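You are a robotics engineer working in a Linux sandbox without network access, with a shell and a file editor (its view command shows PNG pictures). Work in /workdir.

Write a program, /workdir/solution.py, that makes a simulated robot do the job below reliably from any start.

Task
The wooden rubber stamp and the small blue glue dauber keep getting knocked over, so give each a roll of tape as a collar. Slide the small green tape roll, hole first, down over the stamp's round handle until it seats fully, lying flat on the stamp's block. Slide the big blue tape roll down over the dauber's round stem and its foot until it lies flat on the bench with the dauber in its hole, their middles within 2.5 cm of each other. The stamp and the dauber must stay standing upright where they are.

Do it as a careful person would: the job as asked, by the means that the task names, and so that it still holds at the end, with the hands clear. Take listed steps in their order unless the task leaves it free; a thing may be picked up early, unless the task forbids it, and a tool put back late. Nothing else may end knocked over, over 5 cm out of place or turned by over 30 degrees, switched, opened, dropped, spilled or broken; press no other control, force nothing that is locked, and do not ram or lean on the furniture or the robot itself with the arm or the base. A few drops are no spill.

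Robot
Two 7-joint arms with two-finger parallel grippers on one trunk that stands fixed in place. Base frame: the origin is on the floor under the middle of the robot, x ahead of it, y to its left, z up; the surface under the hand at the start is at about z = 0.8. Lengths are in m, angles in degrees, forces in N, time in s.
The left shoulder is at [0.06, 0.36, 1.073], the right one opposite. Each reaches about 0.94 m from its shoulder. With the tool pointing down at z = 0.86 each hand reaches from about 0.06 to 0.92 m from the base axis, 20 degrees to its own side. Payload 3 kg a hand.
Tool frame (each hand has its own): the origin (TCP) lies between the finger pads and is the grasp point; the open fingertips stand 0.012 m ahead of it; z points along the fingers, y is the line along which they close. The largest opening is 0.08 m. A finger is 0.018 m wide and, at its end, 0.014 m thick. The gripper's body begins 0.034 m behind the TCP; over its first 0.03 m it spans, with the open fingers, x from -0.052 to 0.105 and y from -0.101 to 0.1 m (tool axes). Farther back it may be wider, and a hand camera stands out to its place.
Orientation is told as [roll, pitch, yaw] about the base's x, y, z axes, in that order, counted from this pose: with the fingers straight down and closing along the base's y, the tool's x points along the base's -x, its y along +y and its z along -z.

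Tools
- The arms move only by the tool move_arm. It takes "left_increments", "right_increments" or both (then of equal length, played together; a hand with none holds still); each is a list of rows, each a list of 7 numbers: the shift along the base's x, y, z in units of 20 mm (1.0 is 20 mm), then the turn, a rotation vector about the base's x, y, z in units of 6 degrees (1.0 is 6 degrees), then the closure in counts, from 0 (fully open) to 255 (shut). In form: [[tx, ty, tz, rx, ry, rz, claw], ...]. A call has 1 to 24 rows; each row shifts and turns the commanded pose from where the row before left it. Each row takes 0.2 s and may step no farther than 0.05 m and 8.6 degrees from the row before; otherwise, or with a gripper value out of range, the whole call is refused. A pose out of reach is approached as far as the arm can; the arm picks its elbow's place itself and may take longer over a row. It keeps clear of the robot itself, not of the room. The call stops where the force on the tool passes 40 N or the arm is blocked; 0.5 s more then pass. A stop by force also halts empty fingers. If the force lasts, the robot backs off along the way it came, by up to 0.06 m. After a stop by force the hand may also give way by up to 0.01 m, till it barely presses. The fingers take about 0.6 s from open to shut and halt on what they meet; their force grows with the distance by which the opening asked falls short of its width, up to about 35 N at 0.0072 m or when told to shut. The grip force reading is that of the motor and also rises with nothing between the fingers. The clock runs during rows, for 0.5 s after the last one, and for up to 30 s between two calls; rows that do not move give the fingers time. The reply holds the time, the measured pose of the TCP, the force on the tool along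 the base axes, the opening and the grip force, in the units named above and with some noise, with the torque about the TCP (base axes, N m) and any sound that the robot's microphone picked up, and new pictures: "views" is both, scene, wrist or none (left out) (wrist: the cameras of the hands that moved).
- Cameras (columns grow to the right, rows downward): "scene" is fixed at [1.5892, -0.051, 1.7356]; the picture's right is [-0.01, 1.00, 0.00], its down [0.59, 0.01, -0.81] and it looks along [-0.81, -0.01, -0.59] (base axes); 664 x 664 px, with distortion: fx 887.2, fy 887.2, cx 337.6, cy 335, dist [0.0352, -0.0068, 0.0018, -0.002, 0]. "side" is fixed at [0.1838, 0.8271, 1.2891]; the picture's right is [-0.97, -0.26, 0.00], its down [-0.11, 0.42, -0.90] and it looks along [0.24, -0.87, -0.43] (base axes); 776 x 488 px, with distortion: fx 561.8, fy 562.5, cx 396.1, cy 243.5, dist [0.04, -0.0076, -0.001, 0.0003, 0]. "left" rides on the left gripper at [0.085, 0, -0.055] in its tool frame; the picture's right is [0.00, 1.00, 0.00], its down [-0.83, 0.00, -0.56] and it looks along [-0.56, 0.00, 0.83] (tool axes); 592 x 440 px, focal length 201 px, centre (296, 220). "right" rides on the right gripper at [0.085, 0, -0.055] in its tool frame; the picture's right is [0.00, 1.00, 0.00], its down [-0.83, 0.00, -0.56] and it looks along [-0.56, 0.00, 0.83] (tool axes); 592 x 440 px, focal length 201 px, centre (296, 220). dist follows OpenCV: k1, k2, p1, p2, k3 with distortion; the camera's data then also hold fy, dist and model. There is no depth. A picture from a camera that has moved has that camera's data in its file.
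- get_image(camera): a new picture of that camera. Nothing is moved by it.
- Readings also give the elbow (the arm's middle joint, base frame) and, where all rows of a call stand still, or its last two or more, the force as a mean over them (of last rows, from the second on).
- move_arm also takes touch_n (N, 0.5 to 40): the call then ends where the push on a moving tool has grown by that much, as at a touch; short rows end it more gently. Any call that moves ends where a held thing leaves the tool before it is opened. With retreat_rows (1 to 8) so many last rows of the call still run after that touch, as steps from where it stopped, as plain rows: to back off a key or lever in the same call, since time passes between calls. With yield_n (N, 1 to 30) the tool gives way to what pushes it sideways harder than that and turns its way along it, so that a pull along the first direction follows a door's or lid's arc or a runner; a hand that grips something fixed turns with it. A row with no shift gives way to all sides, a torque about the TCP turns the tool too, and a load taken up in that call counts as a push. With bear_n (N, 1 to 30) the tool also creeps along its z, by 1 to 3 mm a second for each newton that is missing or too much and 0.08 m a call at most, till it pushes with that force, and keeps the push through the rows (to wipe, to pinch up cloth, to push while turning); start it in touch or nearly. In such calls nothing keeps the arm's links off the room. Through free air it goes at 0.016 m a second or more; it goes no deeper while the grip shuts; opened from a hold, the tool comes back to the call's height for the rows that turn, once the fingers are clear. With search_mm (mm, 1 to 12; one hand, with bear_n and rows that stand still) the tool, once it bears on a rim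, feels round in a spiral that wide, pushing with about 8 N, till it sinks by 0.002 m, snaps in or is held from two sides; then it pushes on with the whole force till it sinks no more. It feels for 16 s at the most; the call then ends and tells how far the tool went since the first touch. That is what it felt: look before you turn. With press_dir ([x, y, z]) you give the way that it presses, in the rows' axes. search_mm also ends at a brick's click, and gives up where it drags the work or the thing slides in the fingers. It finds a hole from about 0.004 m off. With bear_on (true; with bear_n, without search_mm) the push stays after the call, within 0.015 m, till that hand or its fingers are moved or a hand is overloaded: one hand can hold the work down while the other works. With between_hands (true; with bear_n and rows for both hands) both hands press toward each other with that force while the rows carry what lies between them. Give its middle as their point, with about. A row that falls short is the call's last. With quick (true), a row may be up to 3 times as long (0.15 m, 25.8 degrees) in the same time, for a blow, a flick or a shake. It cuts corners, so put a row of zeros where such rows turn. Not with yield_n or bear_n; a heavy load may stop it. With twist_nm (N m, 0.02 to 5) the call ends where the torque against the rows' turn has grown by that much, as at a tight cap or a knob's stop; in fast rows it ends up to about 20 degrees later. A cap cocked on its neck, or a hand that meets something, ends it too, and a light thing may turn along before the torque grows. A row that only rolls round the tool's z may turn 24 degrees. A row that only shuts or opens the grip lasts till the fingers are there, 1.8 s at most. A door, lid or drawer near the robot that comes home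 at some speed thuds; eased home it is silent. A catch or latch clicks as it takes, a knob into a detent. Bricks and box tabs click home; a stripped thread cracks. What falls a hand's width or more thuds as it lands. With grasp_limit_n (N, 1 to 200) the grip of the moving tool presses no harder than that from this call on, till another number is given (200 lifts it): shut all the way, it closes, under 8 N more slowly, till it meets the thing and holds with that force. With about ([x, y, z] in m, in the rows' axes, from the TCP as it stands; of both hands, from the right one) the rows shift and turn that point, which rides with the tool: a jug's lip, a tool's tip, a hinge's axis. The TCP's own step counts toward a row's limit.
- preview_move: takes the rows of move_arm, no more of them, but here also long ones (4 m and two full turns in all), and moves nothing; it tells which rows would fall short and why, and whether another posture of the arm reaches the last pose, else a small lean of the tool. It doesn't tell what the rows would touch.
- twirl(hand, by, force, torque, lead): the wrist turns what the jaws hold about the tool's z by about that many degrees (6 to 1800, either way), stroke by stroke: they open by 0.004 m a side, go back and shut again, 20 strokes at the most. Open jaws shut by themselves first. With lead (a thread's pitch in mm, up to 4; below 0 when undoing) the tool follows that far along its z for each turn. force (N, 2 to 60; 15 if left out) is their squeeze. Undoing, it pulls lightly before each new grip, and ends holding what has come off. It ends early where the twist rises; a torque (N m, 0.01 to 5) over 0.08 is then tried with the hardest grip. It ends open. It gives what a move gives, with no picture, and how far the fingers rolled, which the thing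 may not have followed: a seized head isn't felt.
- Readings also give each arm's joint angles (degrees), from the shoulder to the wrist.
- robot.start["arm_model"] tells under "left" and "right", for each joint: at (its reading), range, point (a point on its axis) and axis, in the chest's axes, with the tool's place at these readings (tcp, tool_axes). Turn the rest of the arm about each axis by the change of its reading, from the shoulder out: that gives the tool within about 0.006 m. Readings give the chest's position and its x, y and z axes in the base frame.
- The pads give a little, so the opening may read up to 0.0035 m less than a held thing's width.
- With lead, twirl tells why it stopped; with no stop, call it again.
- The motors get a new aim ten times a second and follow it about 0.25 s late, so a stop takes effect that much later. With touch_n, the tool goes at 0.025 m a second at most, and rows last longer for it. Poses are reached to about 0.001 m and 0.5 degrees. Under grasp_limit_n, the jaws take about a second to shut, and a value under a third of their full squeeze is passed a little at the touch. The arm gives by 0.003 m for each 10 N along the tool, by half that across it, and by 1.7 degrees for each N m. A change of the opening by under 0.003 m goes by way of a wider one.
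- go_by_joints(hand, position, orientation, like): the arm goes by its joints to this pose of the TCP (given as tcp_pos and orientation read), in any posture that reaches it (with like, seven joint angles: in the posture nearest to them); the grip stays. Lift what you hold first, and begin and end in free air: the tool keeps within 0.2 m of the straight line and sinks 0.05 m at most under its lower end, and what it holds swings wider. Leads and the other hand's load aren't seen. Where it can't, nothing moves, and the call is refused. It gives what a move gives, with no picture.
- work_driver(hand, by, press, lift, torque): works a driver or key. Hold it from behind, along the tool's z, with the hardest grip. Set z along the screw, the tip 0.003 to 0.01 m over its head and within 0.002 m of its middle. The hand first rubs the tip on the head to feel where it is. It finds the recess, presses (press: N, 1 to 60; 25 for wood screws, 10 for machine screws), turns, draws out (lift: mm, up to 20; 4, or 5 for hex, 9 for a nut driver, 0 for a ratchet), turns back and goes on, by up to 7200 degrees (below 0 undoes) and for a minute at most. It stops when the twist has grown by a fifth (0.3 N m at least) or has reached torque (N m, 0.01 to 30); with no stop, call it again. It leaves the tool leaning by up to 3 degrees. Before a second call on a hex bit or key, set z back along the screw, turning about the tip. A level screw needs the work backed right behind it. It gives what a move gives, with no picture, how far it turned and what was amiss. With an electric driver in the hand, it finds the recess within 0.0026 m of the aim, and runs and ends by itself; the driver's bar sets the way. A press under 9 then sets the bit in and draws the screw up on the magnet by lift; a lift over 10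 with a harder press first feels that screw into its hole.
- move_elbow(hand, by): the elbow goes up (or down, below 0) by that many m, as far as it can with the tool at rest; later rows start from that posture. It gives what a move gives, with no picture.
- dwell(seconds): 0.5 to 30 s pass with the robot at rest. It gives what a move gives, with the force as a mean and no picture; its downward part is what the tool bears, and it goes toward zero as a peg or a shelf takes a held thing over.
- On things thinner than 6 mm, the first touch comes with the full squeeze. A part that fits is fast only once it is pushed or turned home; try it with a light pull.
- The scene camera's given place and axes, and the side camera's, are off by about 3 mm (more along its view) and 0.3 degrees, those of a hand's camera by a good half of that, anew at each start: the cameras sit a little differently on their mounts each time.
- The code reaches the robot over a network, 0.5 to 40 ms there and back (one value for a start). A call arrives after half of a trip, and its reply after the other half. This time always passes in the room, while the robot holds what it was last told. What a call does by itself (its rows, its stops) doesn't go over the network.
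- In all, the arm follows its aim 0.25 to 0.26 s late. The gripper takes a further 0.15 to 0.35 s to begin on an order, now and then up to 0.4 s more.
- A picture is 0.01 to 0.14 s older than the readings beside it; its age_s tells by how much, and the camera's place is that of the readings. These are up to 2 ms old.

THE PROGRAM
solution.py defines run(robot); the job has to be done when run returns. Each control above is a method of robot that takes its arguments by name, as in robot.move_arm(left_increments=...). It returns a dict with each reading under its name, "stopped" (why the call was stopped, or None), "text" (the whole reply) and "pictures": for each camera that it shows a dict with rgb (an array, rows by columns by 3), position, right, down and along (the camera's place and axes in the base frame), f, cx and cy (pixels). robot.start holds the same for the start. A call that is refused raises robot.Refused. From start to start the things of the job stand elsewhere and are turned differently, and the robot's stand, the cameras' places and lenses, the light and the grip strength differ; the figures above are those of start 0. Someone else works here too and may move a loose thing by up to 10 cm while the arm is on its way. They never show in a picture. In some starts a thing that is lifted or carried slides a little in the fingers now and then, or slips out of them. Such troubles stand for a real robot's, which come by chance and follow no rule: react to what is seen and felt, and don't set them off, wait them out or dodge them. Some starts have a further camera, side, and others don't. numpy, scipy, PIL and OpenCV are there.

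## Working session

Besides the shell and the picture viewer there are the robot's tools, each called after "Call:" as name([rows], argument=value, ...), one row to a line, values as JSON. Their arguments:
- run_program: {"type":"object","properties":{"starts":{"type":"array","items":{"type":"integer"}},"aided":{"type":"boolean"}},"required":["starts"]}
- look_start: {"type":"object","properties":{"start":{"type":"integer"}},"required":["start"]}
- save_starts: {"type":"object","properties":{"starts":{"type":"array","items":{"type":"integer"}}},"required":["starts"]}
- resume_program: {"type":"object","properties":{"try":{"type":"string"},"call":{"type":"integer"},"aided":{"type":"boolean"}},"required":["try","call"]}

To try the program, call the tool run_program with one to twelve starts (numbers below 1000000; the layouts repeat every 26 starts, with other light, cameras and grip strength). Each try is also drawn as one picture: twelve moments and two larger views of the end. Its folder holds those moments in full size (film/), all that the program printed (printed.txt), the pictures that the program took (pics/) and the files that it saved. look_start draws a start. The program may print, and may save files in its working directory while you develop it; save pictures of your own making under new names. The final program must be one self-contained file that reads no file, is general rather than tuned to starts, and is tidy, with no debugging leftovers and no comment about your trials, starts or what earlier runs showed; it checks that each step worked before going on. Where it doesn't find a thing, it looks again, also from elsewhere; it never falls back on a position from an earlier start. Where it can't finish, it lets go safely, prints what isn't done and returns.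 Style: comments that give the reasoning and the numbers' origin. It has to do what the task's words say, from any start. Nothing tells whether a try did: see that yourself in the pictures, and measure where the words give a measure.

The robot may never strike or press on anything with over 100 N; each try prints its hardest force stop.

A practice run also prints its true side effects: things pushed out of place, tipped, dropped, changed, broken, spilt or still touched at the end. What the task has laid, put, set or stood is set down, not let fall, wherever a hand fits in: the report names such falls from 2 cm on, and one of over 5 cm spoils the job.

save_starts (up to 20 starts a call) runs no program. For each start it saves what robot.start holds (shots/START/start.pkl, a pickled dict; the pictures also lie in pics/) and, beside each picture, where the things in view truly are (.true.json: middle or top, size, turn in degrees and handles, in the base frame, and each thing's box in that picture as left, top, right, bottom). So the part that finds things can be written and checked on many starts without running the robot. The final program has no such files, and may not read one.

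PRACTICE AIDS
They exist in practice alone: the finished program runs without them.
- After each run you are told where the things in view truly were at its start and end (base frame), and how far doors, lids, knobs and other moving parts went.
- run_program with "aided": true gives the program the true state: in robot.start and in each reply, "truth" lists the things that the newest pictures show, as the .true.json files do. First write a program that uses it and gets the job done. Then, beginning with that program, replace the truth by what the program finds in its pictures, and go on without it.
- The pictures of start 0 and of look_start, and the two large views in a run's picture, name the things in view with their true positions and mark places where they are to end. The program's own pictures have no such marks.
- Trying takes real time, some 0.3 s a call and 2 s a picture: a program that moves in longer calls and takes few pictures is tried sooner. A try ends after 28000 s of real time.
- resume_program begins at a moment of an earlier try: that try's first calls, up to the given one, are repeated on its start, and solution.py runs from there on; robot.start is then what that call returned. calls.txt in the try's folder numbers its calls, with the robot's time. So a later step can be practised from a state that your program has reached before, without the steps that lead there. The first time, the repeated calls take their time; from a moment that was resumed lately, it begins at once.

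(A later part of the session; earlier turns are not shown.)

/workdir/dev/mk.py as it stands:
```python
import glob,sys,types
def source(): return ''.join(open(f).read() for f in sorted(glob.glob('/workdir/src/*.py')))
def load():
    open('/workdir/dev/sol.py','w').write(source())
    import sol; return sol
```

```bash
cd /workdir; cat src/c_bench.py src/d_arm.py
```

```text
# ---------------------------------------------------------------------------------------------
# The bench.  Its equipment is bolted down, so one plan of it, triangulated from pictures, serves
# once the bench has been found.  The plan has its origin on the bench's top under the press, x
# towards the back wall and y along the bench, away from the press.
# ---------------------------------------------------------------------------------------------

BENCH_TOP = ((-0.441, 0.415), (-0.237, 0.973), (-0.8, 0.0))
FIXED_BOXES = [                                             # spans in x, y and z
    ((0.40, 0.50), (-0.30, 0.98), (0, 1.0)),                # back wall
    ((0.068, 0.098), (0.049, 0.079), (0, 0.15)),            # the press's rear post,
    ((-0.098, -0.068), (-0.079, -0.049), (0, 0.15)),        # front post
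    ((-0.036, 0.141), (-0.18, 0.044), (0, 0.065)),          # and table
    ((0.153, 0.285), (-0.14, 0.102), (0, 0.066)),           # the bins' legs
    ((0.161, 0.285), (-0.14, 0.102), (0, 0.10)),            # and the bins
    ((-0.159, -0.099), (-0.03, -0.006), (0, 0.042)),        # the clamp's block,
    ((-0.159, -0.099), (-0.006, 0.03), (0, 0.005)),         # plate
    ((-0.15, -0.10), (-0.19, -0.09), (0, 0.005)),           # and feet
    ((-0.058, 0.42), (-0.33, -0.15), (0, 0.13)),            # the feeder
    ((-0.142, -0.03), (-0.33, -0.22), (0, 0.09)),           # and its hopper
    ((-0.172, -0.14), (-0.295, -0.265), (0, 1.0)),          # post at the bench's end
    ((-0.235, -0.19), (-0.325, -0.28), (-0.1, 1.0)),        # hanging cable
    ((-0.20, 0.42), (-1.2, -0.32), (-0.8, 1.0)),            # the machine beside the bench
    ((0.10, 0.19), (0.277, 0.58), (0, 0.048)),              # the valve box
    ((0.14, 0.185), (0.297, 0.56), (0, 0.112)),             # and its levers
    ((0.24, 0.40), (0.19, 0.97), (0, 0.08))]                # odds and ends along the wall
FIXED_RODS = [                                              # (from, to, radius)
    ((0, 0, 0.16), (0, 0, 0.30), 0.014),                    # the press's cylinder,
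    ((0.089, 0.07, 0.159), (-0.089, -0.07, 0.159), 0.014),  # crossbar
    ((0, 0, 0.138), (0, 0, 0.155), 0.036),                  # and platen
    ((-0.124, -0.069, 0.031), (-0.126, -0.195, 0.032), 0.011),      # the clamp's cylinder,
    ((-0.111, 0.016, 0), (-0.111, 0.016, 0.137), 0.007),            # air pipe
    ((-0.111, 0.016, 0.124), (-0.111, -0.10, 0.127), 0.006),        # and blue hoses
    ((-0.111, -0.071, 0.127), (-0.115, -0.093, 0.055), 0.005),
    ((-0.112, -0.09, 0.058), (-0.11, -0.19, 0.058), 0.011),
    ((-0.09, -0.105, 0.124), (-0.051, -0.11, 0.03), 0.015)]
RED_HOSE = np.array([                                       # 6 mm thick, and in the way
    (-0.007, 0.02, 0.274), (-0.019, 0.045, 0.274), (-0.021, 0.088, 0.269), (-0.022, 0.112, 0.257),
    (-0.021, 0.133, 0.23), (-0.021, 0.143, 0.195), (-0.021, 0.145, 0.163), (-0.018, 0.136, 0.101),
    (-0.015, 0.137, 0.077), (-0.008, 0.144, 0.05), (0.002, 0.153, 0.032), (0.017, 0.164, 0.019),
    (0.039, 0.182, 0.007), (0.072, 0.21, 0.003), (0.1, 0.227, 0.003), (0.187, 0.246, 0.004)])
LEVER_KNOBS = {"red": (0.165, 0.428, 0.09), "blue": (0.165, 0.488, 0.09),
               "green": (0.165, 0.548, 0.09)}
# The row of trays is loose and is found by itself.  Each entry is a middle, counted from that of
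# the blue parts box, a size, and the colour seen from above; later entries lie in earlier ones.
TRAYS = [
    ((0, 0), (0.135, 0.25, 0.045), "blue"),
    ((0, -0.057), (0.095, 0.095, 0.04), "wood"), ((0, 0.057), (0.095, 0.095, 0.04), "wood"),
    ((-0.005, 0.21), (0.125, 0.125, 0.018), "green"), ((-0.005, 0.21), (0.08, 0.08, 0.013), "wood"),
    ((-0.015, 0.35), (0.1, 0.1, 0.012), "wood"), ((-0.02, 0.485), (0.1, 0.1, 0.012), "wood"),
    ((0.123, 0.035), (0.085, 0.085, 0.03), None), ((0.12, 0.335), (0.07, 0.11, 0.03), "wood"),
    ((0.13, 0.475), (0.1, 0.1, 0.03), None)]
TRAYS_AT = np.array([-0.08, 0.355, 0.0])    # about where that row stands in the plan


def find_trays(views):
    """The pose of the row of trays, from a top view of the colours in centimetre cells."""
    cells = np.stack(np.meshgrid(np.arange(-0.4, 1.9, 0.01), np.arange(-1.4, 1.4, 0.01),
                                 BENCH_Z + 0.025, indexing="ij"), -1)[:, :, 0]
    pixels = [view.project(cells)[0] for view in views]
    seen = sum(sample(view.free, uv) for view, uv in zip(views, pixels)) + 0.5
    colours = ("blue", "green", "wood")
    tops = [sum(sample(view.colour[c] * view.free, uv) for view, uv in zip(views, pixels)) / seen
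            for c in colours]
    half = 58
    window = np.stack(np.meshgrid(*[np.arange(-half, half + 1) * 0.01] * 2, indexing="ij"), -1)

    def best_at(yaw):
        local = window @ turn("z", yaw)[:2, :2]
        drawn = np.full(local.shape[:2], -1)
        for middle, size, colour in TRAYS:
            if colour:
                drawn[(abs(local - middle) < np.array(size[:2]) / 2).all(-1)] = colours.index(colour)
        near = cv2.dilate(np.uint8(drawn >= 0), np.ones((7, 7))) > 0
        score = 0
        for index, top in enumerate(tops):
            inside, around = drawn == index, near & (drawn != index)
            stencil = np.float32(inside / inside.sum() - around / around.sum())
            score = score + cv2.matchTemplate(top, stencil, cv2.TM_CCORR) / len(tops)
        i, j = np.unravel_index(score.argmax(), score.shape)
        return score[i, j], yaw, *cells[i + half, j + half, :2]

    rough = max(best_at(yaw) for yaw in range(-90, 91, 6))[1]
    score, yaw, x, y = max(best_at(rough + change) for change in range(-4, 5))
    return Pose([x, y, BENCH_Z], turn("z", yaw)), score


def find_plan(views, trays):
    """The pose of the bench's plan: near where the trays put it, the one that lays the red hose
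    and the valves' knobs on small marks of their colours in the pictures."""
    hose = np.vstack([np.linspace(a, b, 4, endpoint=False) for a, b in zip(RED_HOSE, RED_HOSE[1:])])
    marks = [("red", hose, 1.0)] + [(colour, [at], 0.15) for colour, at in LEVER_KNOBS.items()]
    gaps = {}
    for view, colour in itertools.product(views, LEVER_KNOBS):
        small = cv2.morphologyEx(view.colour[colour], cv2.MORPH_TOPHAT, np.ones((21, 21)))
        gaps[view, colour] = cv2.distanceTransform(np.uint8(small < 0.3), cv2.DIST_L2, 3)
    plan = trays * Pose(-TRAYS_AT)
    for step, counts in ((0.008, (5, 10, 4)), (0.003, (4, 4, 4)), (0.001, (4, 4, 4))):
        trials = [plan * Pose([i * step, j * step, 0], turn("z", k * step * 150))
                  for i, j, k in itertools.product(*[range(-n, n + 1) for n in counts])]
        score = 0
        for colour, points, weight in marks:
            points = np.array([trial(points) for trial in trials])
            for view in views:
                uv, scale = view.project(points)
                gap = sample(gaps[view, colour], uv, 1e6) / abs(scale)
                score = score + weight * ramp(gap, 0.008 + step, 0).mean(axis=1)
        plan = trials[int(np.argmax(score))]
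    return plan, score.max()


class Solid:
    """A box of these half sizes, or if round a cylinder along the pose's z."""

    def __init__(self, pose, half, round=False):
        self.pose, self.half, self.corner = pose, np.array(half), half[0] if round else 0.0

    def distance(self, points):
        x, y, z = np.moveaxis(abs((points - self.pose.p) @ self.pose.R) - self.half, -1, 0)

        def beyond(a, b):
            return np.where((a > 0) & (b > 0), np.sqrt(a * a + b * b), np.maximum(a, b))
        return beyond(beyond(x + self.corner, y + self.corner) - self.corner, z)


def upright_on(axis):
    """The least rotation that takes z to the axis or its opposite, whichever points upward."""
    axis = axis / norm(axis) * (1 if axis[2] >= 0 else -1)
    return Rotation.from_quat([*np.cross(UP, axis), 1 + axis[2]]).as_matrix()


def box(frame, spans):
    return Solid(frame * Pose(np.mean(spans, axis=1)), np.ptp(spans, axis=1) / 2)


def rod(a, b, radius):
    return Solid(Pose((a + b) / 2, upright_on(b - a)), (radius, radius, norm(b - a) / 2), True)


def solids_of(thing, pose, margin):
    """The thing as an obstacle; a peg is its stem and its foot, down to the bench."""
    stem = rod(pose.p, pose(UP * (thing.height + margin)), thing.parts[-1][:, 0].max() + margin)
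    x, y, z = thing.parts[0].max(axis=0) + margin
    return [stem] if thing.hole else [stem, box(pose, ((-x, x), (-y, y), (0, z)))]


def distance(solids, points):
    nearest = np.ones(np.shape(points)[:-1])
    for solid in solids:
        nearest = np.minimum(nearest, solid.distance(points))
    return nearest


class Bench:
    """Where the bench is, and what stands on it apart from the four things."""

    def __init__(self, plan, trays):
        self.plan, self.trays = plan, trays
        self.top = box(plan, BENCH_TOP)
        self.clutter = [box(plan, spans) for spans in FIXED_BOXES]
        self.clutter += [rod(plan(a), plan(b), radius) for a, b, radius in FIXED_RODS]
        self.clutter += [rod(plan(a), plan(b), 0.003) for a, b in zip(RED_HOSE, RED_HOSE[1:])]
        self.clutter += [Solid(trays * Pose([*middle, size[2] / 2]), np.array(size) / 2, not colour)
                         for middle, size, colour in TRAYS]

    def inward(self, points):
        """How far inside the bench's edge the points are, seen from above."""
        return (self.top.half - abs(self.top.pose.inverse()(points)))[..., :2].min(axis=-1)


def sightings(view, thing, bench, attitudes):
    """The best few poses of the thing in one view, with their scores.  attitudes lists the ways
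    in which it may lie, each as its rotation and the height of its middle."""
    marked = (view.colour[thing.colour] * view.free)[::2, ::2] > 0.6
    pixels, found = np.argwhere(marked)[:, ::-1] * 2.0, []
    for R, height in attitudes:
        # Within a cell of 4 cm a thing looks much the same, so one silhouette slides over it.
        places = view.on_level(pixels, height)
        places = places[bench.inward(places) > -0.02, :2] / 0.04
        cells = np.unique(np.round(places * 2), axis=0) / 2
        for cell in np.unique(np.vstack([np.floor(cells), np.ceil(cells)]), axis=0):
            pose = Pose(np.r_[cell * 0.04, height] - R @ thing.middle, R)
            score, pose, in_view = match(view, thing, pose, 0.03)
            found.append((score * min(1, 0.4 + in_view), pose))
    best = []
    for score, pose in sorted(found, key=lambda entry: -entry[0]):
        middle = pose(thing.middle)
        if score < 0.3 or len(best) == 5:
            break
        if (all(norm(middle - other(thing.middle)) > 0.025 for other in best)
                and bench.inward(middle) > 0 and distance(bench.clutter, middle) > 0):
            best.append(pose)
    return best


def standing(thing):
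    """The attitudes of a thing that stands upright, or lies flat, on the bench."""
    return [(turn("z", yaw), BENCH_Z + thing.height / 2)
            for yaw in ([0] if thing.hole else range(0, 180, 30))]


def tumbled(roll):
    """The attitudes of a roll that has fallen: flat on something, leaning, or on its edge."""
    attitudes = [(np.eye(3), BENCH_Z + roll.height / 2 + z) for z in (0.02, 0.045)]
    for tilt, yaws in ((25, range(0, 360, 60)), (55, range(0, 360, 45)), (90, range(0, 180, 20))):
        sine, cosine = np.sin(np.radians(tilt)), np.cos(np.radians(tilt))
        height = BENCH_Z + roll.radius * sine + roll.height / 2 * cosine
        attitudes += [(turn("ZY", (yaw, tilt)), height) for yaw in yaws]
    return attitudes


def confirm(view, thing, pose, slide):
    """The thing's exact pose near the given one, and how well the view bears it out.  A thing in
    plain view scores 0.6 to 0.95; other things of its colour seldom reach 0.35."""
    score, pose, in_view = match(view, thing, pose, slide)
    if score < 0.2:
        return pose, 0.0
    # A roll's outline tells its height and tilt once its radius spans some 20 pixels.
    large = view.project(pose.p)[1] * thing.radius > 20
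    if thing.hole and (large or pose.tilt > 10):
        pose, share = fit([view], thing, pose, 0.02 if large else 0.004, 20)
    else:
        pose, share = fit([view], thing, pose, 0.001)
    score, _, in_view = match(view, thing, pose, 0)
    return pose, score * share * min(1, 0.3 + in_view)


def find(views, thing, bench, attitudes):
    """The likeliest pose of the thing (or None), scored by the best view and half the next."""
    found = [(None, 0.0)]
    for view in views:
        for pose in sightings(view, thing, bench, attitudes):
            pose, score = confirm(view, thing, pose, 0)
            if score < 0.2 or distance(bench.clutter, pose(UP * 0.008)) < -0.008 * bool(thing.hole):
                continue
            votes = [(view, pose, score)] + [(other, *confirm(other, thing, pose, 0.015))
                                             for other in views if other is not view]
            scores = sorted([score for _, _, score in votes] + [0])
            _, pose, _ = max((vote for vote in votes if vote[2] > 0.75 * scores[-1]),
                             key=lambda vote: vote[0].project(vote[1].p)[1])      # the closest view
            found.append((pose, scores[-1] + 0.5 * scores[-2]))
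    return max(found, key=lambda entry: entry[1])


# ---------------------------------------------------------------------------------------------
# The arms.  A "stance" is a pose of the tool as (x, y, z, yaw, bank, lean): the hand is turned
# about the vertical by yaw, and leans towards that heading by lean, which keeps the fingers'
# closing line level and the camera on top; bank tilts that line.  The yaw is not wrapped, so that
# a straight way between two stances never takes the last joint through its stop.
# ---------------------------------------------------------------------------------------------

POINTING_DOWN = np.diag([-1.0, 1.0, -1.0])
OUTWARD = {"left": 1, "right": -1}
WIDE_OPEN = 0.08


def tool_axes(stances):
    turned = turn("ZXY", stances.reshape(-1, 6)[:, 3:])
    return turned.reshape(*stances.shape[:-1], 3, 3) @ POINTING_DOWN


def pose_of(stance):
    return Pose(stance[:3], tool_axes(stance))


def stance_of(pose, near_yaw):
    yaw, bank, lean = Rotation.from_matrix(pose.R @ POINTING_DOWN).as_euler("ZXY", degrees=True)
    return np.r_[pose.p, near_yaw + (yaw - near_yaw + 180) % 360 - 180, bank, lean]


def shifted(stance, by):
    return stance + np.r_[by, 0, 0, 0]


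def heading(yaw):
    angle = np.radians(yaw)
    return np.stack([np.cos(angle), np.sin(angle), 0 * angle], axis=-1)


def hand_balls(hand, opening):
    """Balls (x, y, z, radius) in the tool frame that fill the hand, as the pictures show it."""
    finger = [(0.005, 0.007), (0.01, 0.007), (0.012, -0.002), (0.0155, -0.011), (0.019, -0.02),
              (0.021, -0.029)]                  # (out from the pad, z): the tip, then its back
    balls = [(x, side * (opening / 2 + y), z, 0.005)
             for side in (-1, 1) for x in (-0.005, 0.005) for y, z in finger]
    balls += [(0, y, z, r) for z, r, width in (                                     # palm
        (-0.053, 0.021, 0.082), (-0.078, 0.028, 0.075), (-0.105, 0.022, 0.08))
        for y in np.linspace(-width, width, 9)]
    balls += [(-0.036, 0, -0.056, 0.022), (-0.036, 0, -0.075, 0.022),               # box on it
              (0.091, 0, -0.064, 0.021), (0.06, 0, -0.08, 0.01), (0.04, 0, -0.09, 0.01),  # camera
              (0, 0, -0.13, 0.047), (0, OUTWARD[hand] * 0.06, -0.125, 0.033),       # wrist
              (0, 0, -0.17, 0.048), (0, 0, -0.21, 0.05), (0, 0, -0.255, 0.055)]
    return np.array(balls)


def roll_balls(roll, pose):
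    """Balls along the wall of a roll that has this pose in the tool frame."""
    r = roll.height / 2
    return np.c_[pose(turned_part((roll.radius - r, r))[::4]), np.full(12, r + 0.002)]


class Arm:
    """Foretells how an arm will stand along a way.  The robot takes the least change of its
    joints for each small step, and so does this."""

    def __init__(self, hand, start):
        model = start["arm_model"][hand]
        chest = Pose(start["chest position"], np.transpose(start["chest axes"]))
        self.hand = hand
        self.points, self.axes = chest(model["point"]), np.array(model["axis"]) @ chest.R.T
        self.tool = chest * Pose(model["tcp"], np.transpose(model["tool_axes"]))
        self.zero = np.radians(model["at"])
        self.low, self.high = np.radians(model["range"]).T
        self.low[3] = np.radians(36)        # at 27 degrees the arm is stretched straight
        self.shoulder = self.points[0]

    def yaws(self, place, step):
        """The yaws that the last joint's range leaves the hand over a place."""
        x, y, _ = place - self.shoulder
        return np.degrees(np.arctan2(y, x)) - OUTWARD[self.hand] * np.arange(-120, 211, step)

    def forward(self, joints):
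        """For each row of joint angles, the joints' points and axes and the tool's pose."""
        R, t, points, axes = np.eye(3), np.zeros((len(joints), 3)), [], []
        for point, axis, angles in zip(self.points, self.axes, (joints - self.zero).T):
            points.append(R @ point + t)
            R = R @ Rotation.from_rotvec(np.outer(angles, axis)).as_matrix()
            axes.append(R @ axis)
            t = points[-1] - R @ point
        return np.stack(points, 1), np.stack(axes, 1), R @ self.tool.p + t, R @ self.tool.R

    def follow(self, joints, ways):
        """The joint angles along ways (way, step, stance), and by how much each step is missed."""
        joints = np.broadcast_to(joints, (len(ways), 7))
        path, misses = [], []
        for stances in ways.transpose(1, 0, 2):
            wanted = tool_axes(stances)
            for _ in range(3):
                points, axes, p, R = self.forward(joints)
                twist = Rotation.from_matrix(wanted @ R.transpose(0, 2, 1)).as_rotvec()
                error = np.hstack([stances[:, :3] - p, 0.2 * twist])
                columns = np.dstack([np.cross(axes, p[:, None] - points), 0.2 * axes])
                gram = columns.transpose(0, 2, 1) @ columns + 2e-5 * np.eye(6)
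                change = (columns @ np.linalg.solve(gram, error[..., None]))[..., 0]
                joints = np.clip(joints + np.clip(change, -0.3, 0.3), self.low, self.high)
            path.append(joints)
            misses.append(norm(error))
        return np.stack(path, 1), np.stack(misses, 1)

    def balls(self, joints, on_tool):
        """Centres (..., ball, 3) and radii of the balls on_tool, and of those of the forearm."""
        points, axes, p, R = self.forward(joints.reshape(-1, 7))
        # Each is (back along the forearm, out to the side on which it bulges, share of the way to
        # the hand's axis, radius).  The two arms count these joints in opposite senses.
        forearm = np.array([(0, 0, 0.5, 0.052), (0, 0, 0, 0.058), (0, 0.04, 0, 0.058),
                            (0, 0.078, 0, 0.058), (0.06, 0.085, 0, 0.045), (0.12, 0.075, 0, 0.042),
                            (0.18, 0.045, 0, 0.05), (0.24, 0, 0, 0.06), (0.31, 0, 0, 0.06)])
        wrist, sense = points[:, 4], OUTWARD[self.hand]
        spans = np.stack([sense * axes[:, 4], -sense * axes[:, 5], p - 0.21 * R[:, :, 2] - wrist], 1)
        centres = np.hstack([p[:, None] + on_tool[:, :3] @ R.transpose(0, 2, 1),
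                             wrist[:, None] + forearm[:, :3] @ spans, points[:, 3:4]])
        # The force sensor doesn't feel what the forearm meets, so that keeps 8 mm farther off.
        radii = np.r_[on_tool[:, 3], forearm[:, 3] + 0.008, 0.1]
        return centres.reshape(*joints.shape[:-1], -1, 3), radii


IMPOSSIBLE = 100.0                  # a way that costs this much is not taken
PLAN_ERROR = 0.005                  # by so much the bench's plan may be off, once it is found


class Planner:
    """Rates and finds ways for one arm, from the stance and the joint angles that it has.  snags
    are the stances in which its hand has met something that the plan of the bench doesn't show."""

    def __init__(self, arm, stance, joints, bench, obstacles, snags=()):
        self.arm, self.stance, self.joints = arm, stance, joints
        self.bench, self.obstacles, self.snags = bench, bench.clutter + obstacles, snags

    def drop_risk(self, places):
        """How bad it would be to lose a roll at these places: 1 over other things, 5 beyond the
        bench's edge, and more from higher up than the stamp asks for."""
        below = places * [1, 1, 0] + UP * (BENCH_Z + 0.01)
        return (ramp(distance(self.obstacles, below), 0.08, 0.03)
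                + 5 * ramp(self.bench.inward(below), 0.12, 0.0) ** 2
                + 8 * np.maximum(places[..., 2] - BENCH_Z - 0.1, 0))

    def rate(self, ways, on_tool, joints=None):
        """For each way its cost, its clearance at each step and the joint angles at its end."""
        path, misses = self.arm.follow(self.joints if joints is None else joints, ways)
        centres, radii = self.arm.balls(path, on_tool)
        # The height of the bench's top is known exactly, so a third of the clearance does there.
        clearance = np.minimum(distance(self.obstacles, centres) - radii,
                               3 * (self.bench.top.distance(centres) - radii) + 0.008).min(axis=-1)
        tight = np.maximum(1 - clearance / 0.03, 0) ** 2
        slack = np.degrees(np.minimum(path - self.arm.low, self.arm.high - path)).min(axis=-1)
        strain = ramp(slack, 20, 0) ** 2
        least = clearance[:, 1:].min(axis=1)
        cost = 6 * tight.max(axis=1) + 6 * tight.mean(axis=1) + 3 * strain.max(axis=1)
        cost += 0.15 * norm(np.diff(path, axis=1)).sum(axis=1) + 100 * misses.max(axis=1)
        cost += 40 * ramp(least, PLAN_ERROR, -PLAN_ERROR)
        if self.snags:
            apart = norm((ways[:, :, None] - self.snags) / [0.05, 0.05, 0.05, 15, 15, 15])
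            cost += 30 * np.minimum(ramp(apart, 1, 0).sum(axis=2), 1).mean(axis=1)
        # A way that begins too close to something may lead away from it, but no closer.
        blocked = least < np.clip(clearance[:, 0] - 0.001, -0.02, -PLAN_ERROR)
        return cost + IMPOSSIBLE * (blocked | (misses.max(axis=1) > 0.002)), clearance, path[:, -1]

    def rate_visits(self, visits, on_tool):
        """Rate short ways that begin elsewhere, as the arm would stand after going straight
        there; what it would meet on the way there is left to route."""
        visits = np.array(visits)
        lead, misses = self.arm.follow(self.joints, np.linspace(self.stance, visits[:, 0], 14, axis=1))
        cost, clearance, _ = self.rate(visits, on_tool, lead[:, -1])
        cost += 0.15 * norm(np.diff(lead, axis=1)).sum(axis=1) + 3 * (misses.max(axis=1) > 0.002)
        return cost + IMPOSSIBLE * (clearance.min(axis=1) < -PLAN_ERROR)

    def route(self, goal, on_tool, held=None):
        """A way to the goal, and its cost: a Bezier curve, whose two inner control points are
        improved by random trials.  A held roll is kept low and over bare bench if that is cheap."""
        s = np.linspace(0, 1, 30)[:, None]
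        weights = np.hstack([(1 - s) ** 3, 3 * s * (1 - s) ** 2, 3 * s * s * (1 - s), s ** 3])
        ends = np.array([self.stance, self.stance, goal, goal])
        trials = np.zeros((25, 4, 6))
        trials[:, 1:3, 2] = list(itertools.product((0, 0.04, 0.1, 0.2, 0.35), repeat=2))
        spread = np.outer([0, 1, 1, 0], [0.12, 0.12, 0.08, 50, 0, 25])
        random = np.random.default_rng(0)
        for attempt in range(14):
            ways = weights @ (ends + trials)
            cost, clearance, _ = self.rate(ways, on_tool)
            steps = norm(np.diff(ways[..., :3], axis=1))
            cost += 2 * steps.sum(axis=1)
            if held:
                risk = self.drop_risk(ways[..., :3] + tool_axes(ways) @ held.p)
                cost += 6 * (risk[:, 1:] * steps).sum(axis=1)
            best = np.argmin(cost)
            # Good enough is as much room as at its ends or 3 cm, after a long search half that.
            enough = min(0.03 if attempt < 7 else 0.015, *clearance[best, [0, -1]]) - 0.003
            if (cost[best] < IMPOSSIBLE and clearance[best].min() > enough
                    and attempt >= (5 if held else 0)):
                break
            scales = np.r_[0, random.uniform(0.1, 1, 39)][:, None, None]
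            trials = trials[best] + scales * spread * random.standard_normal((40, 4, 6))
        return ways[best], cost[best]


# ---------------------------------------------------------------------------------------------
# Grips
# ---------------------------------------------------------------------------------------------

class Grip:
    """A way to hold a roll that leaves its hole free.  The green roll is taken across its
    diameter.  The blue one is wider than the jaws and is pinched by its wall, with its middle to
    the given side.  Since rolls are round, the yaw is free both at the pick and over the peg."""

    def __init__(self, roll, hand, lean, side):
        self.roll, self.hand, self.lean, self.side = roll, hand, lean, side
        self.width = roll.radius - roll.hole if side else 2 * roll.radius
        self.opening = min(WIDE_OPEN, self.width + 0.024)
        self.loose = self.width + 0.008             # to let go: the fingers don't reach the peg
        # The palm is 34 mm behind the TCP and must stay off the peg's top, so the grip is high.
        # Leaning by 45 degrees takes the palm aside and lets the green roll go all the way down;
        # a more upright hand has to let it go a few millimetres early.  The blue roll's curved
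        # wall is held best by upright fingers.
        if side:
            self.offset = np.array([0, -side * (roll.radius + roll.hole) / 2, 0.0225])
            self.cost = abs(lean) / 6
        else:
            self.offset = np.array([0.003 * lean / 45, 0, 0.022 - 0.004 * abs(lean) / 45])
            self.cost = abs(45 - lean) / 20
        self.early = 0.009 if not side and lean < 35 else 0.0

    def stance(self, lying, yaw):
        """The stance in which this grip takes a roll that has the pose lying."""
        tool = Pose(self.offset, turn("y", self.lean) @ POINTING_DOWN)
        return stance_of(lying * Pose(np.zeros(3), turn("z", yaw)) * tool, yaw)

    def held(self):
        """The roll's pose in the tool frame."""
        return pose_of(self.stance(Pose(np.zeros(3)), 0)).inverse()

    def bite(self, held):
        """How much of the height of a roll that sits so in the hand lies between the pads."""
        x, _, z = held(np.outer(np.linspace(0, self.roll.height, 25), UP)).T
        return self.roll.height * np.mean((abs(x) < 0.011) & (z < 0.012))

    def pick_way(self, lying, yaw):
        """Straight down onto the roll, from 8 cm higher, where the camera sees all of it."""
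        low = self.stance(lying, yaw)
        return np.linspace(shifted(low, 0.08 * UP), low, 6)


def grips_for(roll):
    if roll is GREEN:
        return [Grip(roll, hand, lean, 0) for hand in HANDS
                for lean in (55, 45, 40, 35, 25, 12, 0, -12)]
    return [Grip(roll, hand, lean, side) for hand in HANDS for lean in (0, 15, 30, 45, -12)
            for side in (1, -1)]


PAST_ROLL = 0.04                    # a peg this far from a held roll's rim is in full view


def seat_of(peg):
    return BLOCK_TOP if peg is STAMP else 0.0


def carrying(held, place, yaw):
    """The stance of this yaw that has the held roll level, its underside's middle at place."""
    R = upright_on(POINTING_DOWN @ held.R[:, 2]).T @ POINTING_DOWN
    R = turn("z", yaw - stance_of(Pose(place, R), 0)[3]) @ R
    return stance_of(Pose(place - R @ held.p, R), yaw)


def collar_way(roll, held, peg, stands, yaw, gap):
    """The stances that take a roll from 2 cm above its peg down to gap above its seat."""
    # The blue roll's hole also holds a finger.  Set 7 mm off the middle, the dauber's foot has
    # at least 5 mm of room both to that finger and to the far wall.
    to_hand = carrying(held, stands.p, yaw)[:3] - stands.p
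    aside = 0.007 * np.r_[to_hand[:2], 0] / norm(to_hand[:2]) if roll is BLUE else 0
    low = carrying(held, stands.p + aside, yaw)
    return np.linspace(shifted(low, UP * (peg.height + 0.02)),
                       shifted(low, UP * (seat_of(peg) + gap)), 7)


def lookouts(roll, above):
    """Stances near the one above a peg from which the camera sees the peg past the roll, with
    their costs.  The best has the hand turned as it will be there, so that the camera's error is
    the same; the others are for cramped places."""
    options = []
    for swing, lean, lift in itertools.product((0, -15, 15, -30, 30, -50, 50),
                                               (max(above[5], 0), 10), (0, 0.04)):
        aside = heading(above[3] + swing) * (roll.radius + PAST_ROLL)
        stance = np.r_[above[:3] + aside + lift * UP, above[3] + swing, above[4], lean]
        options.append((abs(swing) / 4 + abs(lean - above[5]) / 10 + 40 * lift, stance))
    return options
```

```bash
cd /workdir; sed -n 1,380p src/e_job.py
```

```text
# ---------------------------------------------------------------------------------------------
# The job
# ---------------------------------------------------------------------------------------------

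TOUCH_N = 3                         # six times the force reading's noise
SURE = {GREEN: 0.4, BLUE: 0.4, STAMP: 0.55, DAUBER: 0.55}      # least score; see confirm
# Where the hand doesn't fit in all the way, a roll has to slide the last bit by itself.  These
# are the gaps that are considered, with their costs; at 32 mm it is just past the stamp's knob.
GAP_COSTS = {0.0: 0, 0.015: 4, 0.024: 9, 0.032: 12}
ATTEMPTS = 12


class Job:
    """The robot, what it knows of the bench, and the steps of the work."""

    def __init__(self, robot):
        self.robot, self.reading = robot, robot.start
        self.arms = {hand: Arm(hand, robot.start) for hand in HANDS}
        self.yaw = dict.fromkeys(HANDS, 0.0)                    # last asked for, not wrapped
        self.claw = dict.fromkeys(HANDS, 0)
        self.mount = {hand: np.zeros(3) for hand in HANDS}      # each camera's error, tool frame
        self.came_from = {}                                     # a lowered hand's height before
        self.snags = {hand: [] for hand in HANDS}               # see Planner
        self.bench = None
        self.where = {}                                         # each thing's pose, as last seen
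        self.missing = set(SURE)                                # things to be looked for anew
        self.pair = ()                                          # the roll and peg being worked on
        self.grip = self.held = None                            # while a roll is in a hand

    # ----- moving

    def tool(self, hand):
        return Pose(self.reading[f"{hand}_tcp_pos"],
                    turn("xyz", self.reading[f"{hand}_orientation"]) @ POINTING_DOWN)

    def stance(self, hand):
        return stance_of(self.tool(hand), self.yaw[hand])

    def joints(self, hand):
        return np.radians(self.reading[f"{hand}_joint angles"])

    def opening(self, hand):
        return self.reading[f"{hand}_opening"]

    def laden(self, hand):
        return self.grip is not None and self.grip.hand == hand

    def load(self):
        """The pose of the roll that is being carried."""
        return self.tool(self.grip.hand) * self.held

    def body(self, hand):
        balls = hand_balls(hand, self.opening(hand))
        if self.laden(hand):
            balls = np.vstack([balls, roll_balls(self.grip.roll, self.held)])
        return balls

    def planner(self, hand, without=(), other_arm=True):
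        obstacles = [rod(arm.shoulder - 0.4 * UP, arm.shoulder + 0.09 * UP, 0.11)
                     for arm in self.arms.values()]
        for thing, pose in self.where.items():
            if thing in without or self.grip and thing is self.grip.roll:
                continue
            # The other pair gets a wide berth: it would topple before a touch is felt.
            obstacles += solids_of(thing, pose, 0.0 if thing in self.pair else 0.008)
        if other_arm:
            other = other_than(hand)
            points = self.arms[other].forward(self.joints(other)[None])[0][0]
            obstacles += [rod(a, b, 0.11) for a, b in (
                points[[0, 3]], points[[3, 4]], self.tool(other)([0.015 * UP, -0.27 * UP]))]
        return Planner(self.arms[hand], self.stance(hand), self.joints(hand), self.bench, obstacles,
                       self.snags[hand])

    def send(self, hand, rows, **options):
        """Play rows of shifts and turns.  Tells whether the hand or the arm met something."""
        for first in range(0, len(rows), 24):
            batch = [[*map(float, row), self.claw[hand]] for row in rows[first:first + 24]]
            try:
                self.reading = self.robot.move_arm(**{f"{hand}_increments": batch}, **options)
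            except self.robot.Refused as refusal:
                raise Setback(f"a move was refused ({refusal})") from None
            if self.reading["stopped"] or "leant on" in self.reading["text"]:
                return True
        return False

    def move(self, hand, stances, step=0.04, **options):
        """Go through the stances in rows of at most step, easing in and out.  The rows count from
        the measured pose, so each move also takes out the error that the last one left."""
        way = np.vstack([self.stance(hand), stances])
        legs = np.diff(way, axis=0)
        along = np.r_[0, np.cumsum(np.maximum(norm(legs[:, :3]) / step,
                                              abs(legs[:, 3:]).sum(axis=1) / min(8, 400 * step)))]
        s = np.linspace(0, 1, int(1.4 * along[-1]) + 2)
        s -= 0.4 * np.sin(2 * np.pi * s) / (2 * np.pi)
        way = np.stack([np.interp(s * along[-1], along, column) for column in way.T], -1)
        axes = tool_axes(way)
        turns = Rotation.from_matrix(axes[1:] @ axes[:-1].transpose(0, 2, 1))
        rows = np.hstack([np.diff(way[:, :3], axis=0) / 0.02, turns.as_rotvec(degrees=True) / 6])
        stopped = self.send(hand, rows, **options)
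        self.yaw[hand] = way[np.argmin(norm(way[:, :3] - self.tool(hand).p)) if stopped else -1, 3]
        self.feel_hold(in_doubt=stopped)
        return stopped

    def feel(self, hand, stances):
        """Move slowly and stop at a touch."""
        return self.move(hand, stances, step=0.005, touch_n=TOUCH_N)

    def set_jaws(self, hand, opening):
        self.claw[hand] = round(255 * (1 - opening / WIDE_OPEN))
        self.send(hand, np.zeros((3, 6)))

    def feel_hold(self, in_doubt):
        """Notice a roll that has slipped out, by the fingers having shut further; in doubt they get
        the time to.  They are then opened at once, since they may have shut on the peg."""
        grip = self.grip
        if grip and in_doubt:
            self.reading = self.robot.dwell(seconds=0.5)
        if grip and self.opening(grip.hand) < 0.7 * grip.width:
            self.where[grip.roll] = Pose([*self.load().p[:2], BENCH_Z])
            self.missing.add(grip.roll)
            self.grip = None
            self.set_jaws(grip.hand, grip.loose)
            raise Setback(f"the {grip.roll.name} has slipped out of the fingers")

    def lower(self, hand, stance):
        """Go down to a stance by feel; rise undoes it."""
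        self.came_from.setdefault(hand, self.tool(hand).p[2])
        return self.feel(hand, [stance])

    def follow(self, hand, way, touch_n=TOUCH_N):
        """Go along a way, by feel wherever it is narrow.  Tells whether something stopped it."""
        narrow = self.planner(hand).rate(way[None], self.body(hand))[1][0] < 0.015
        for slow, legs in itertools.groupby(range(1, len(way)), lambda i: any(narrow[i - 1:i + 1])):
            pace = {"step": 0.005, "touch_n": touch_n} if slow else {}
            if self.move(hand, way[list(legs)], **pace):
                self.snags[hand].append(self.stance(hand))
                return True
        return False

    def rise(self, hand):
        """Take a lowered hand straight up again, the one way that is known to be clear.  The
        higher limit for a touch allows for the weight of a roll that is being lifted."""
        if hand in self.came_from:
            low = self.stance(hand)
            high = shifted(low, (self.came_from[hand] - low[2]) * UP)
            stopped = self.follow(hand, np.linspace(low, high, 9), 2 * TOUCH_N)
            del self.came_from[hand]
            if stopped:
                raise Setback(f"the {hand} hand met something on its way up")

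    def travel(self, hand, goal):
        """Go to a stance by a planned way.  If the hand is stopped, it backs off along that way."""
        self.rise(hand)
        held = self.held if self.laden(hand) else None
        way, cost = self.planner(hand).route(goal, self.body(hand), held)
        if cost >= IMPOSSIBLE:
            self.snags[hand].append(goal)
            raise Setback(f"the {hand} hand finds no clear way")
        if self.follow(hand, way):
            reached = np.argmin(norm(way[:, :3] - self.tool(hand).p))
            self.feel(hand, way[max(reached - 1, 0)::-1][:5])
            raise Setback(f"the {hand} hand was stopped on its way")
        if norm(self.tool(hand).p - goal[:3]) > 0.015:
            self.snags[hand].append(goal)
            raise Setback(f"the {hand} hand fell short of its aim")

    def best_stance(self, hand, options):
        """Of (cost, stance) pairs the cheapest, once the room and reach there are counted in."""
        extra, stances = map(np.array, zip(*options))
        costs = extra + self.planner(hand, other_arm=False).rate_visits(
            np.stack([stances, stances], axis=1), self.body(hand))
        return costs.min(), stances[np.argmin(costs)]

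    def park(self, hand):
        """Take a hand out to its own side, clear of the bench and of the other arm's work."""
        yaw = 65 * OUTWARD[hand]
        goal = np.r_[self.arms[hand].shoulder + 0.33 * heading(yaw) + 0.03 * UP, yaw, 0, 0]
        if norm(self.tool(hand).p - goal[:3]) > 0.02:
            self.travel(hand, goal)

    # ----- looking

    def view(self, camera, picture=None):
        view = View(camera, picture or self.robot.get_image(camera=camera)["pictures"][camera])
        if camera in HANDS:
            hide_hand(view, self.tool(camera), self.opening(camera))
            view.origin += self.tool(camera).R @ self.mount[camera]
        return view

    def views(self):
        views = [self.view(camera) for camera in self.robot.start["pictures"]]
        return [view.past(self.grip.roll, self.load()) for view in views] if self.grip else views

    def survey(self):
        """Find the bench, and whichever things show.  If the arms hide too much of the bench, they
        draw back and up, through air that they already fill, and it is looked for again."""
        views = [self.view(*entry) for entry in self.robot.start["pictures"].items()]
        for _ in range(3):
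            trays, score = find_trays(views)
            if score > 0.22:                        # they score 0.3 to 0.5 in plain view
                plan, score = find_plan(views, trays)
                if score > 0.8:                     # most of the hose, in one view at least
                    break
            for hand, arm in self.arms.items():
                back = (arm.shoulder - self.tool(hand).p) * [0.2, 0.2, 0] + 0.04 * UP
                self.feel(hand, [shifted(self.stance(hand), back)])
            views = self.views()
        else:
            raise Setback("the bench is not to be made out")
        self.bench = Bench(plan, trays)
        for thing in SURE:
            self.spot(thing, views, standing(thing))

    def spot(self, thing, views, attitudes, doubt=0.0):
        """Search the views for a thing; tells whether it shows."""
        pose, score = find(views, thing, self.bench, attitudes)
        if score < SURE[thing] + doubt:
            return False
        self.where[thing] = pose
        self.missing.discard(thing)
        return True

    def look_at(self, place):
        """Bring a hand's camera over a place, with the place in the middle of its picture and the
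        fingers higher than the pegs.  Tells which hand it is, or None if none gets there."""
        def options(hand):
            for yaw, lean, far in itertools.product(self.arms[hand].yaws(place, 30), (0, 20, 45),
                                                    (0.24, 0.3, 0.38)):
                stance = np.r_[place, yaw, 0, lean]
                aim = np.array([0.085, 0, -0.055]) + far * np.array([-0.56, 0, 0.83])
                yield 20 * far, shifted(stance, -tool_axes(stance) @ aim)

        cost, stance, hand = cheapest((*self.best_stance(hand, options(hand)), hand)
                                      for hand in HANDS)
        if cost >= IMPOSSIBLE:
            return None
        self.park(other_than(hand))
        self.travel(hand, stance)
        return hand

    def locate(self, thing):
        """Look for a thing with all cameras, and from one place after another until it shows."""
        places = [self.bench.plan([x, y, 0]) for x in (-0.28, 0.03)
                  for y in (0.15, 0.45, 0.75, -0.1)]
        if thing in self.where:
            last = np.r_[self.where[thing].p[:2], BENCH_Z]
            places = [last] + sorted(places, key=lambda place: norm(place - last))
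        for hand in HANDS:
            self.rise(hand)
        for place in [None] + places:
            if place is not None:
                self.put_down()
                if not self.look_at(place):
                    continue
            views = self.views()
            # Among the many ways for a roll to lie fallen, one fits a tray's rim fairly well.
            if (self.spot(thing, views, standing(thing))
                    or thing.hole and self.spot(thing, views, tumbled(thing), doubt=0.2)):
                return True
        return False

    def measure(self, thing, view):
        """Take a thing's exact pose from a close view; gives how far it is from where it was."""
        before = self.where[thing]
        pose, score = confirm(view, thing, before, 0.015)
        if score > 0.7:
            self.where[thing] = pose
        elif not self.spot(thing, [view], standing(thing) + [(before.R, before(thing.middle)[2])]):
            self.missing.add(thing)
            raise Setback(f"the {thing.name} is not where it was seen")
        return norm(self.where[thing](thing.middle) - before(thing.middle))

    def measure_neighbours(self, roll, view):
        """Take better poses of the other things that a close view happens to show well."""
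        for thing, before in self.where.items():
            if thing is not roll and norm(before.p - view.origin) < 0.3:
                pose, score = confirm(view, thing, before, 0.015)
                if score > 0.7:
                    self.where[thing] = pose

    def calibrate(self, hand, roll):
        """A roll that lies flat on the bench shows by how much the hand's camera errs in height.
        The error sideways cancels, as the same camera measures the held roll and the peg."""
        pose = self.where[roll]
        error = UP * (BENCH_Z - pose.p[2])
        if pose.tilt < 3 and norm(error) < 0.009:
            self.mount[hand] += error @ self.tool(hand).R
            self.where[roll] = Pose(pose.p + error)
        else:
            R = upright_on(pose.R[:, 2])
            self.where[roll] = Pose(pose(roll.middle) - R @ roll.middle, R)

    def see_hold(self):
        """Measure how the roll now sits in the fingers.  Gives the view past the roll."""
        hand, roll = self.grip.hand, self.grip.roll
        view = self.view(hand)
        pose, score = confirm(view, roll, self.load(), 0.015)
        if score < SURE[roll]:
            self.feel_hold(in_doubt=True)
            self.put_down()
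            raise Setback(f"the {roll.name} no longer sat in the fingers as it was taken")
        self.held = self.tool(hand).inverse() * pose
        return view.past(roll, pose)

    # ----- choosing

    def best_collar_way(self, grip, held, peg, yaws):
        """The cost, the yaw and the gap with which the grip best brings its roll onto the peg."""
        planner = self.planner(grip.hand, [grip.roll, peg], other_arm=False)
        lookout = self.where[peg].p + (grip.roll.radius + PAST_ROLL) * heading(yaws)
        risk, best = planner.drop_risk(lookout), (np.inf, None, None)
        for gap, extra in GAP_COSTS.items():
            if extra < best[0]:
                gap = max(gap, grip.early)
                ways = [collar_way(grip.roll, held, peg, self.where[peg], yaw, gap) for yaw in yaws]
                costs = extra + risk + planner.rate_visits(ways, hand_balls(grip.hand, grip.loose))
                best = cheapest([best, (costs.min(), yaws[np.argmin(costs)], gap)])
        return best

    def pick_costs(self, grip, yaws):
        return self.planner(grip.hand, [grip.roll], other_arm=False).rate_visits(
            [grip.pick_way(self.where[grip.roll], yaw) for yaw in yaws],
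            hand_balls(grip.hand, grip.opening))

    def choose_grip(self, roll, peg):
        """The hand, grip and yaw with the most room, both at the roll and later at the peg.  A grip
        that has no room at the peg still serves to bring the roll to a freer place."""
        options = []
        for grip in sorted(grips_for(roll), key=lambda grip: grip.cost):
            if options and grip.cost > cheapest(options)[0]:
                break
            arm = self.arms[grip.hand]
            yaws = arm.yaws(self.where[roll].p, 15)
            costs = self.pick_costs(grip, yaws)
            if costs.min() < IMPOSSIBLE:
                later = self.best_collar_way(grip, grip.held(), peg, arm.yaws(self.where[peg].p, 5))
                options.append((grip.cost + costs.min() + min(later[0], IMPOSSIBLE),
                                grip, yaws[np.argmin(costs)], costs.min()))
        if not options:
            self.missing.add(roll)
            raise Setback(f"no hand has room to take the {roll.name}")
        return cheapest(options)[1:]

    # ----- the steps

    def pick(self, roll, peg):
        grip, yaw, cost = self.choose_grip(roll, peg)
        hand = grip.hand
        self.park(other_than(hand))
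        self.rise(hand)
        self.set_jaws(hand, grip.opening)
        self.travel(hand, grip.pick_way(self.where[roll], yaw)[0])
        view = self.view(hand)
        moved = self.measure(roll, view)
        if moved > 0.02:
            raise Setback(f"the {roll.name} lies {1000 * moved:.0f} mm from where it was seen")
        self.calibrate(hand, roll)
        self.measure_neighbours(roll, view)
        if self.pick_costs(grip, [yaw])[0] > cost + 3:
            raise Setback(f"there is less room at the {roll.name} than it seemed from afar")
        # Down in two stages, the first of which ends with the fingertips just above the roll;
        # after each, the roll has to be where it was.
        for height in (0.025, 0.0):
            touched = self.lower(hand, shifted(grip.stance(self.where[roll], yaw), height * UP))
            moved = self.measure(roll, self.view(hand))
            self.calibrate(hand, roll)
            if moved > 0.004:
                raise Setback(f"the {roll.name} has moved under the hand")
            if touched and norm(self.tool(hand).p - grip.stance(self.where[roll], yaw)[:3]) > 0.004:
                self.snags[hand].append(self.stance(hand))
                raise Setback(f"the hand met something on its way down to the {roll.name}")
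        self.set_jaws(hand, 0)
        width = self.opening(hand)
        if abs(width - grip.width) > 0.007:
            self.set_jaws(hand, grip.opening)
            raise Setback(f"the fingers shut to {1000 * width:.0f} mm, not on the {roll.name}")
        self.grip, self.held = grip, self.tool(hand).inverse() * self.where[roll]
        self.rise(hand)

    def put_on(self, peg):
```

```bash
cd /workdir; sed -n '381,$p' src/e_job.py; cat dev/build.py
```

```text
        grip, hand, roll = self.grip, self.grip.hand, self.grip.roll

        def plan(yaws):
            cost, yaw, gap = self.best_collar_way(grip, self.held, peg, yaws)
            if cost >= IMPOSSIBLE:
                self.put_down()
                raise Setback(f"this grip leaves the hand no room over the {peg.name}")
            return yaw, gap

        def way_to(height):
            return collar_way(roll, self.held, peg, self.where[peg], yaw, height)

        self.rise(hand)
        self.see_hold()
        yaw, gap = plan(self.arms[hand].yaws(self.where[peg].p, 3))
        self.travel(hand, self.best_stance(hand, lookouts(roll, way_to(gap)[0]))[1])
        view = self.see_hold()
        moved = self.measure(peg, view)
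        if moved > 0.02:
            raise Setback(f"the {peg.name} stands {1000 * moved:.0f} mm from where it was seen")
        if grip.bite(self.held) < 0.004:
            self.put_down()
            raise Setback(f"the {roll.name} had slid to the fingertips and was laid down")
        self.measure_neighbours(roll, view)
        yaw, gap = plan(yaw + np.arange(-10, 11, 2))
        self.travel(hand, way_to(gap)[0])
        # The knob leaves 2 mm all round in the green roll's hole, which is also what the arm may
        # miss a long move by.  So the roll goes over the peg's top in short moves, each aimed anew
        # from a picture, and after that down to 4 mm past its seat, to be stopped by the touch.
        top = peg.height - seat_of(peg)
        for height in (top + 0.005, top - 0.003, top - 0.01, gap or -0.004):
            if height >= top - 0.01 and glimpse(self.see_hold(), peg, self.where[peg]) < 0.5:
                raise Setback(f"the {peg.name} does not show under the roll")
            if self.lower(hand, way_to(height)[-1]):
                break
        left = self.load().p[2] - BENCH_Z - seat_of(peg)
        # A hand that is stopped early tries another way down first.  Only after two such stops may
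        # the roll slide on by itself from as high as the knob.
        if left > (max(gap + 0.008, 0.018) if len(self.snags[hand]) < 2 else 0.042):
            self.snags[hand].append(self.stance(hand))
            raise Setback(f"the {roll.name} stopped {1000 * left:.0f} mm above its seat")
        self.let_go(BENCH_Z + seat_of(peg))

    def let_go(self, level):
        """Release the roll, which then lies at this level, and leave straight upward."""
        self.where[self.grip.roll] = Pose([*self.load().p[:2], level])
        grip, self.grip = self.grip, None
        self.set_jaws(grip.hand, grip.loose)
        self.rise(grip.hand)

    def put_down(self):
        """If a roll is in a hand, lay it on bare bench, as near as can be to where it was taken."""
        if not self.grip:
            return
        hand, roll = self.grip.hand, self.grip.roll
        planner = self.planner(hand)
        grid = itertools.product(*[np.arange(*span, 0.04) for span in BENCH_TOP[:2]], [0])
        places = self.bench.plan(list(grid))
        room = np.minimum(distance(planner.obstacles, places), self.bench.inward(places))
        appeal = 4 * np.minimum(room - roll.radius, 0.06) - norm(places - self.where[roll].p)
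        lows = [(extra, carrying(held, place, yaw)) for place in places[np.argsort(-appeal)[:8]]
                for yaw in self.arms[hand].yaws(place, 30)
                for held, extra in ((self.held, 0), (self.grip.held(), 10))]
        ways = [np.linspace(shifted(low, 0.08 * UP), low, 6) for _, low in lows]
        costs = planner.rate_visits(ways, hand_balls(hand, self.grip.loose))
        way = ways[np.argmin(costs + [extra for extra, _ in lows])]
        self.travel(hand, way[0])
        self.lower(hand, shifted(way[-1], -0.004 * UP))
        self.let_go(BENCH_Z)

    def is_collared(self, roll, peg):
        """Whether a close view shows the roll flat on its seat with the peg upright in its hole.
        If the hand that is already there doesn't see that, it looks once more from elsewhere."""
        place = self.where[peg].p
        if norm((self.where[roll].p - place)[:2]) > roll.radius:
            return False
        near = [hand for hand in HANDS if norm(self.tool(hand).p - place) < 0.14]
        for hand in near + [None]:
            view = self.view(hand or self.look_at(place) or "scene")
            peg_score, stands, _ = match(view, peg, self.where[peg], 0.012)
            lies, score = confirm(view.past(peg, stands), roll, self.where[roll], 0.015)
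            if score >= SURE[roll]:
                self.where[roll] = lies
                # Caught on the dauber's foot, the blue roll would tilt by 8 degrees; tipped off the
                # stamp's block, the green one by 35 (its tilt is seen to about 8 from above).
                if (peg_score > 0.35 and norm((lies.p - stands.p)[:2]) < min(0.022, roll.hole)
                        and lies.tilt < (5 if roll is BLUE else 17)
                        and abs(lies.p[2] - BENCH_Z - seat_of(peg)) < 0.012):
                    return True
        if score < SURE[roll]:
            self.missing.add(roll)
            raise Setback(f"the {roll.name} is not where it was laid")
        return False

    def is_undisturbed(self, thing, views):
        return any(match(view, thing, self.where[thing], 0.008)[0] > 0.35 for view in views)

    def collar(self, roll, peg):
        """Work at one collar till it is seen to be on; tells whether it is."""
        self.pair, self.snags = (roll, peg), {hand: [] for hand in HANDS}
        for _ in range(ATTEMPTS):
            try:
                for thing in (peg, roll):
                    if thing in self.missing and not self.locate(thing):
                        print(f"The {thing.name} is not to be found, or not upright.")
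                        return False
                if not self.grip:
                    if self.is_collared(roll, peg):
                        return True
                    self.pick(roll, peg)
                self.put_on(peg)
            except Setback as setback:
                print(f"Setback: {setback}.")
        self.insist(self.put_down)
        return False

    def insist(self, step, *arguments):
        """Try a step up to three times; tells whether it worked."""
        for _ in range(3):
            try:
                step(*arguments)
                return True
            except Setback as setback:
                print(f"Setback: {setback}.")
        return False

    def clear_hands(self):
        for hand in HANDS:
            self.insist(self.park, hand)


def run(robot):
    job = Job(robot)
    done = dict.fromkeys([(GREEN, STAMP), (BLUE, DAUBER)], False)
    if job.insist(job.survey):
        for pair in done:
            done[pair] = not job.grip and job.collar(*pair)
        job.clear_hands()
        # With the hands clear, both collars must still show; else they get a close look.
        views = job.views()
        for pair in done:
            if done[pair] and not all(job.is_undisturbed(thing, views) for thing in pair):
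                done[pair] = not job.grip and job.collar(*pair)
        job.clear_hands()
    for (roll, peg), worked in done.items():
        print(f"{'Done' if worked else 'NOT DONE'}: the {roll.name} around the {peg.name}.")
from mk import *
s=source()
if 'final' not in sys.argv:
    s+=open('/workdir/dev/wrap.py').read()
    for f in sys.argv[1:]: s+=open(f).read()
open('/workdir/solution.py','w').write(s); compile(s,'solution.py','exec'); print(len(source().splitlines()),'lines')
```

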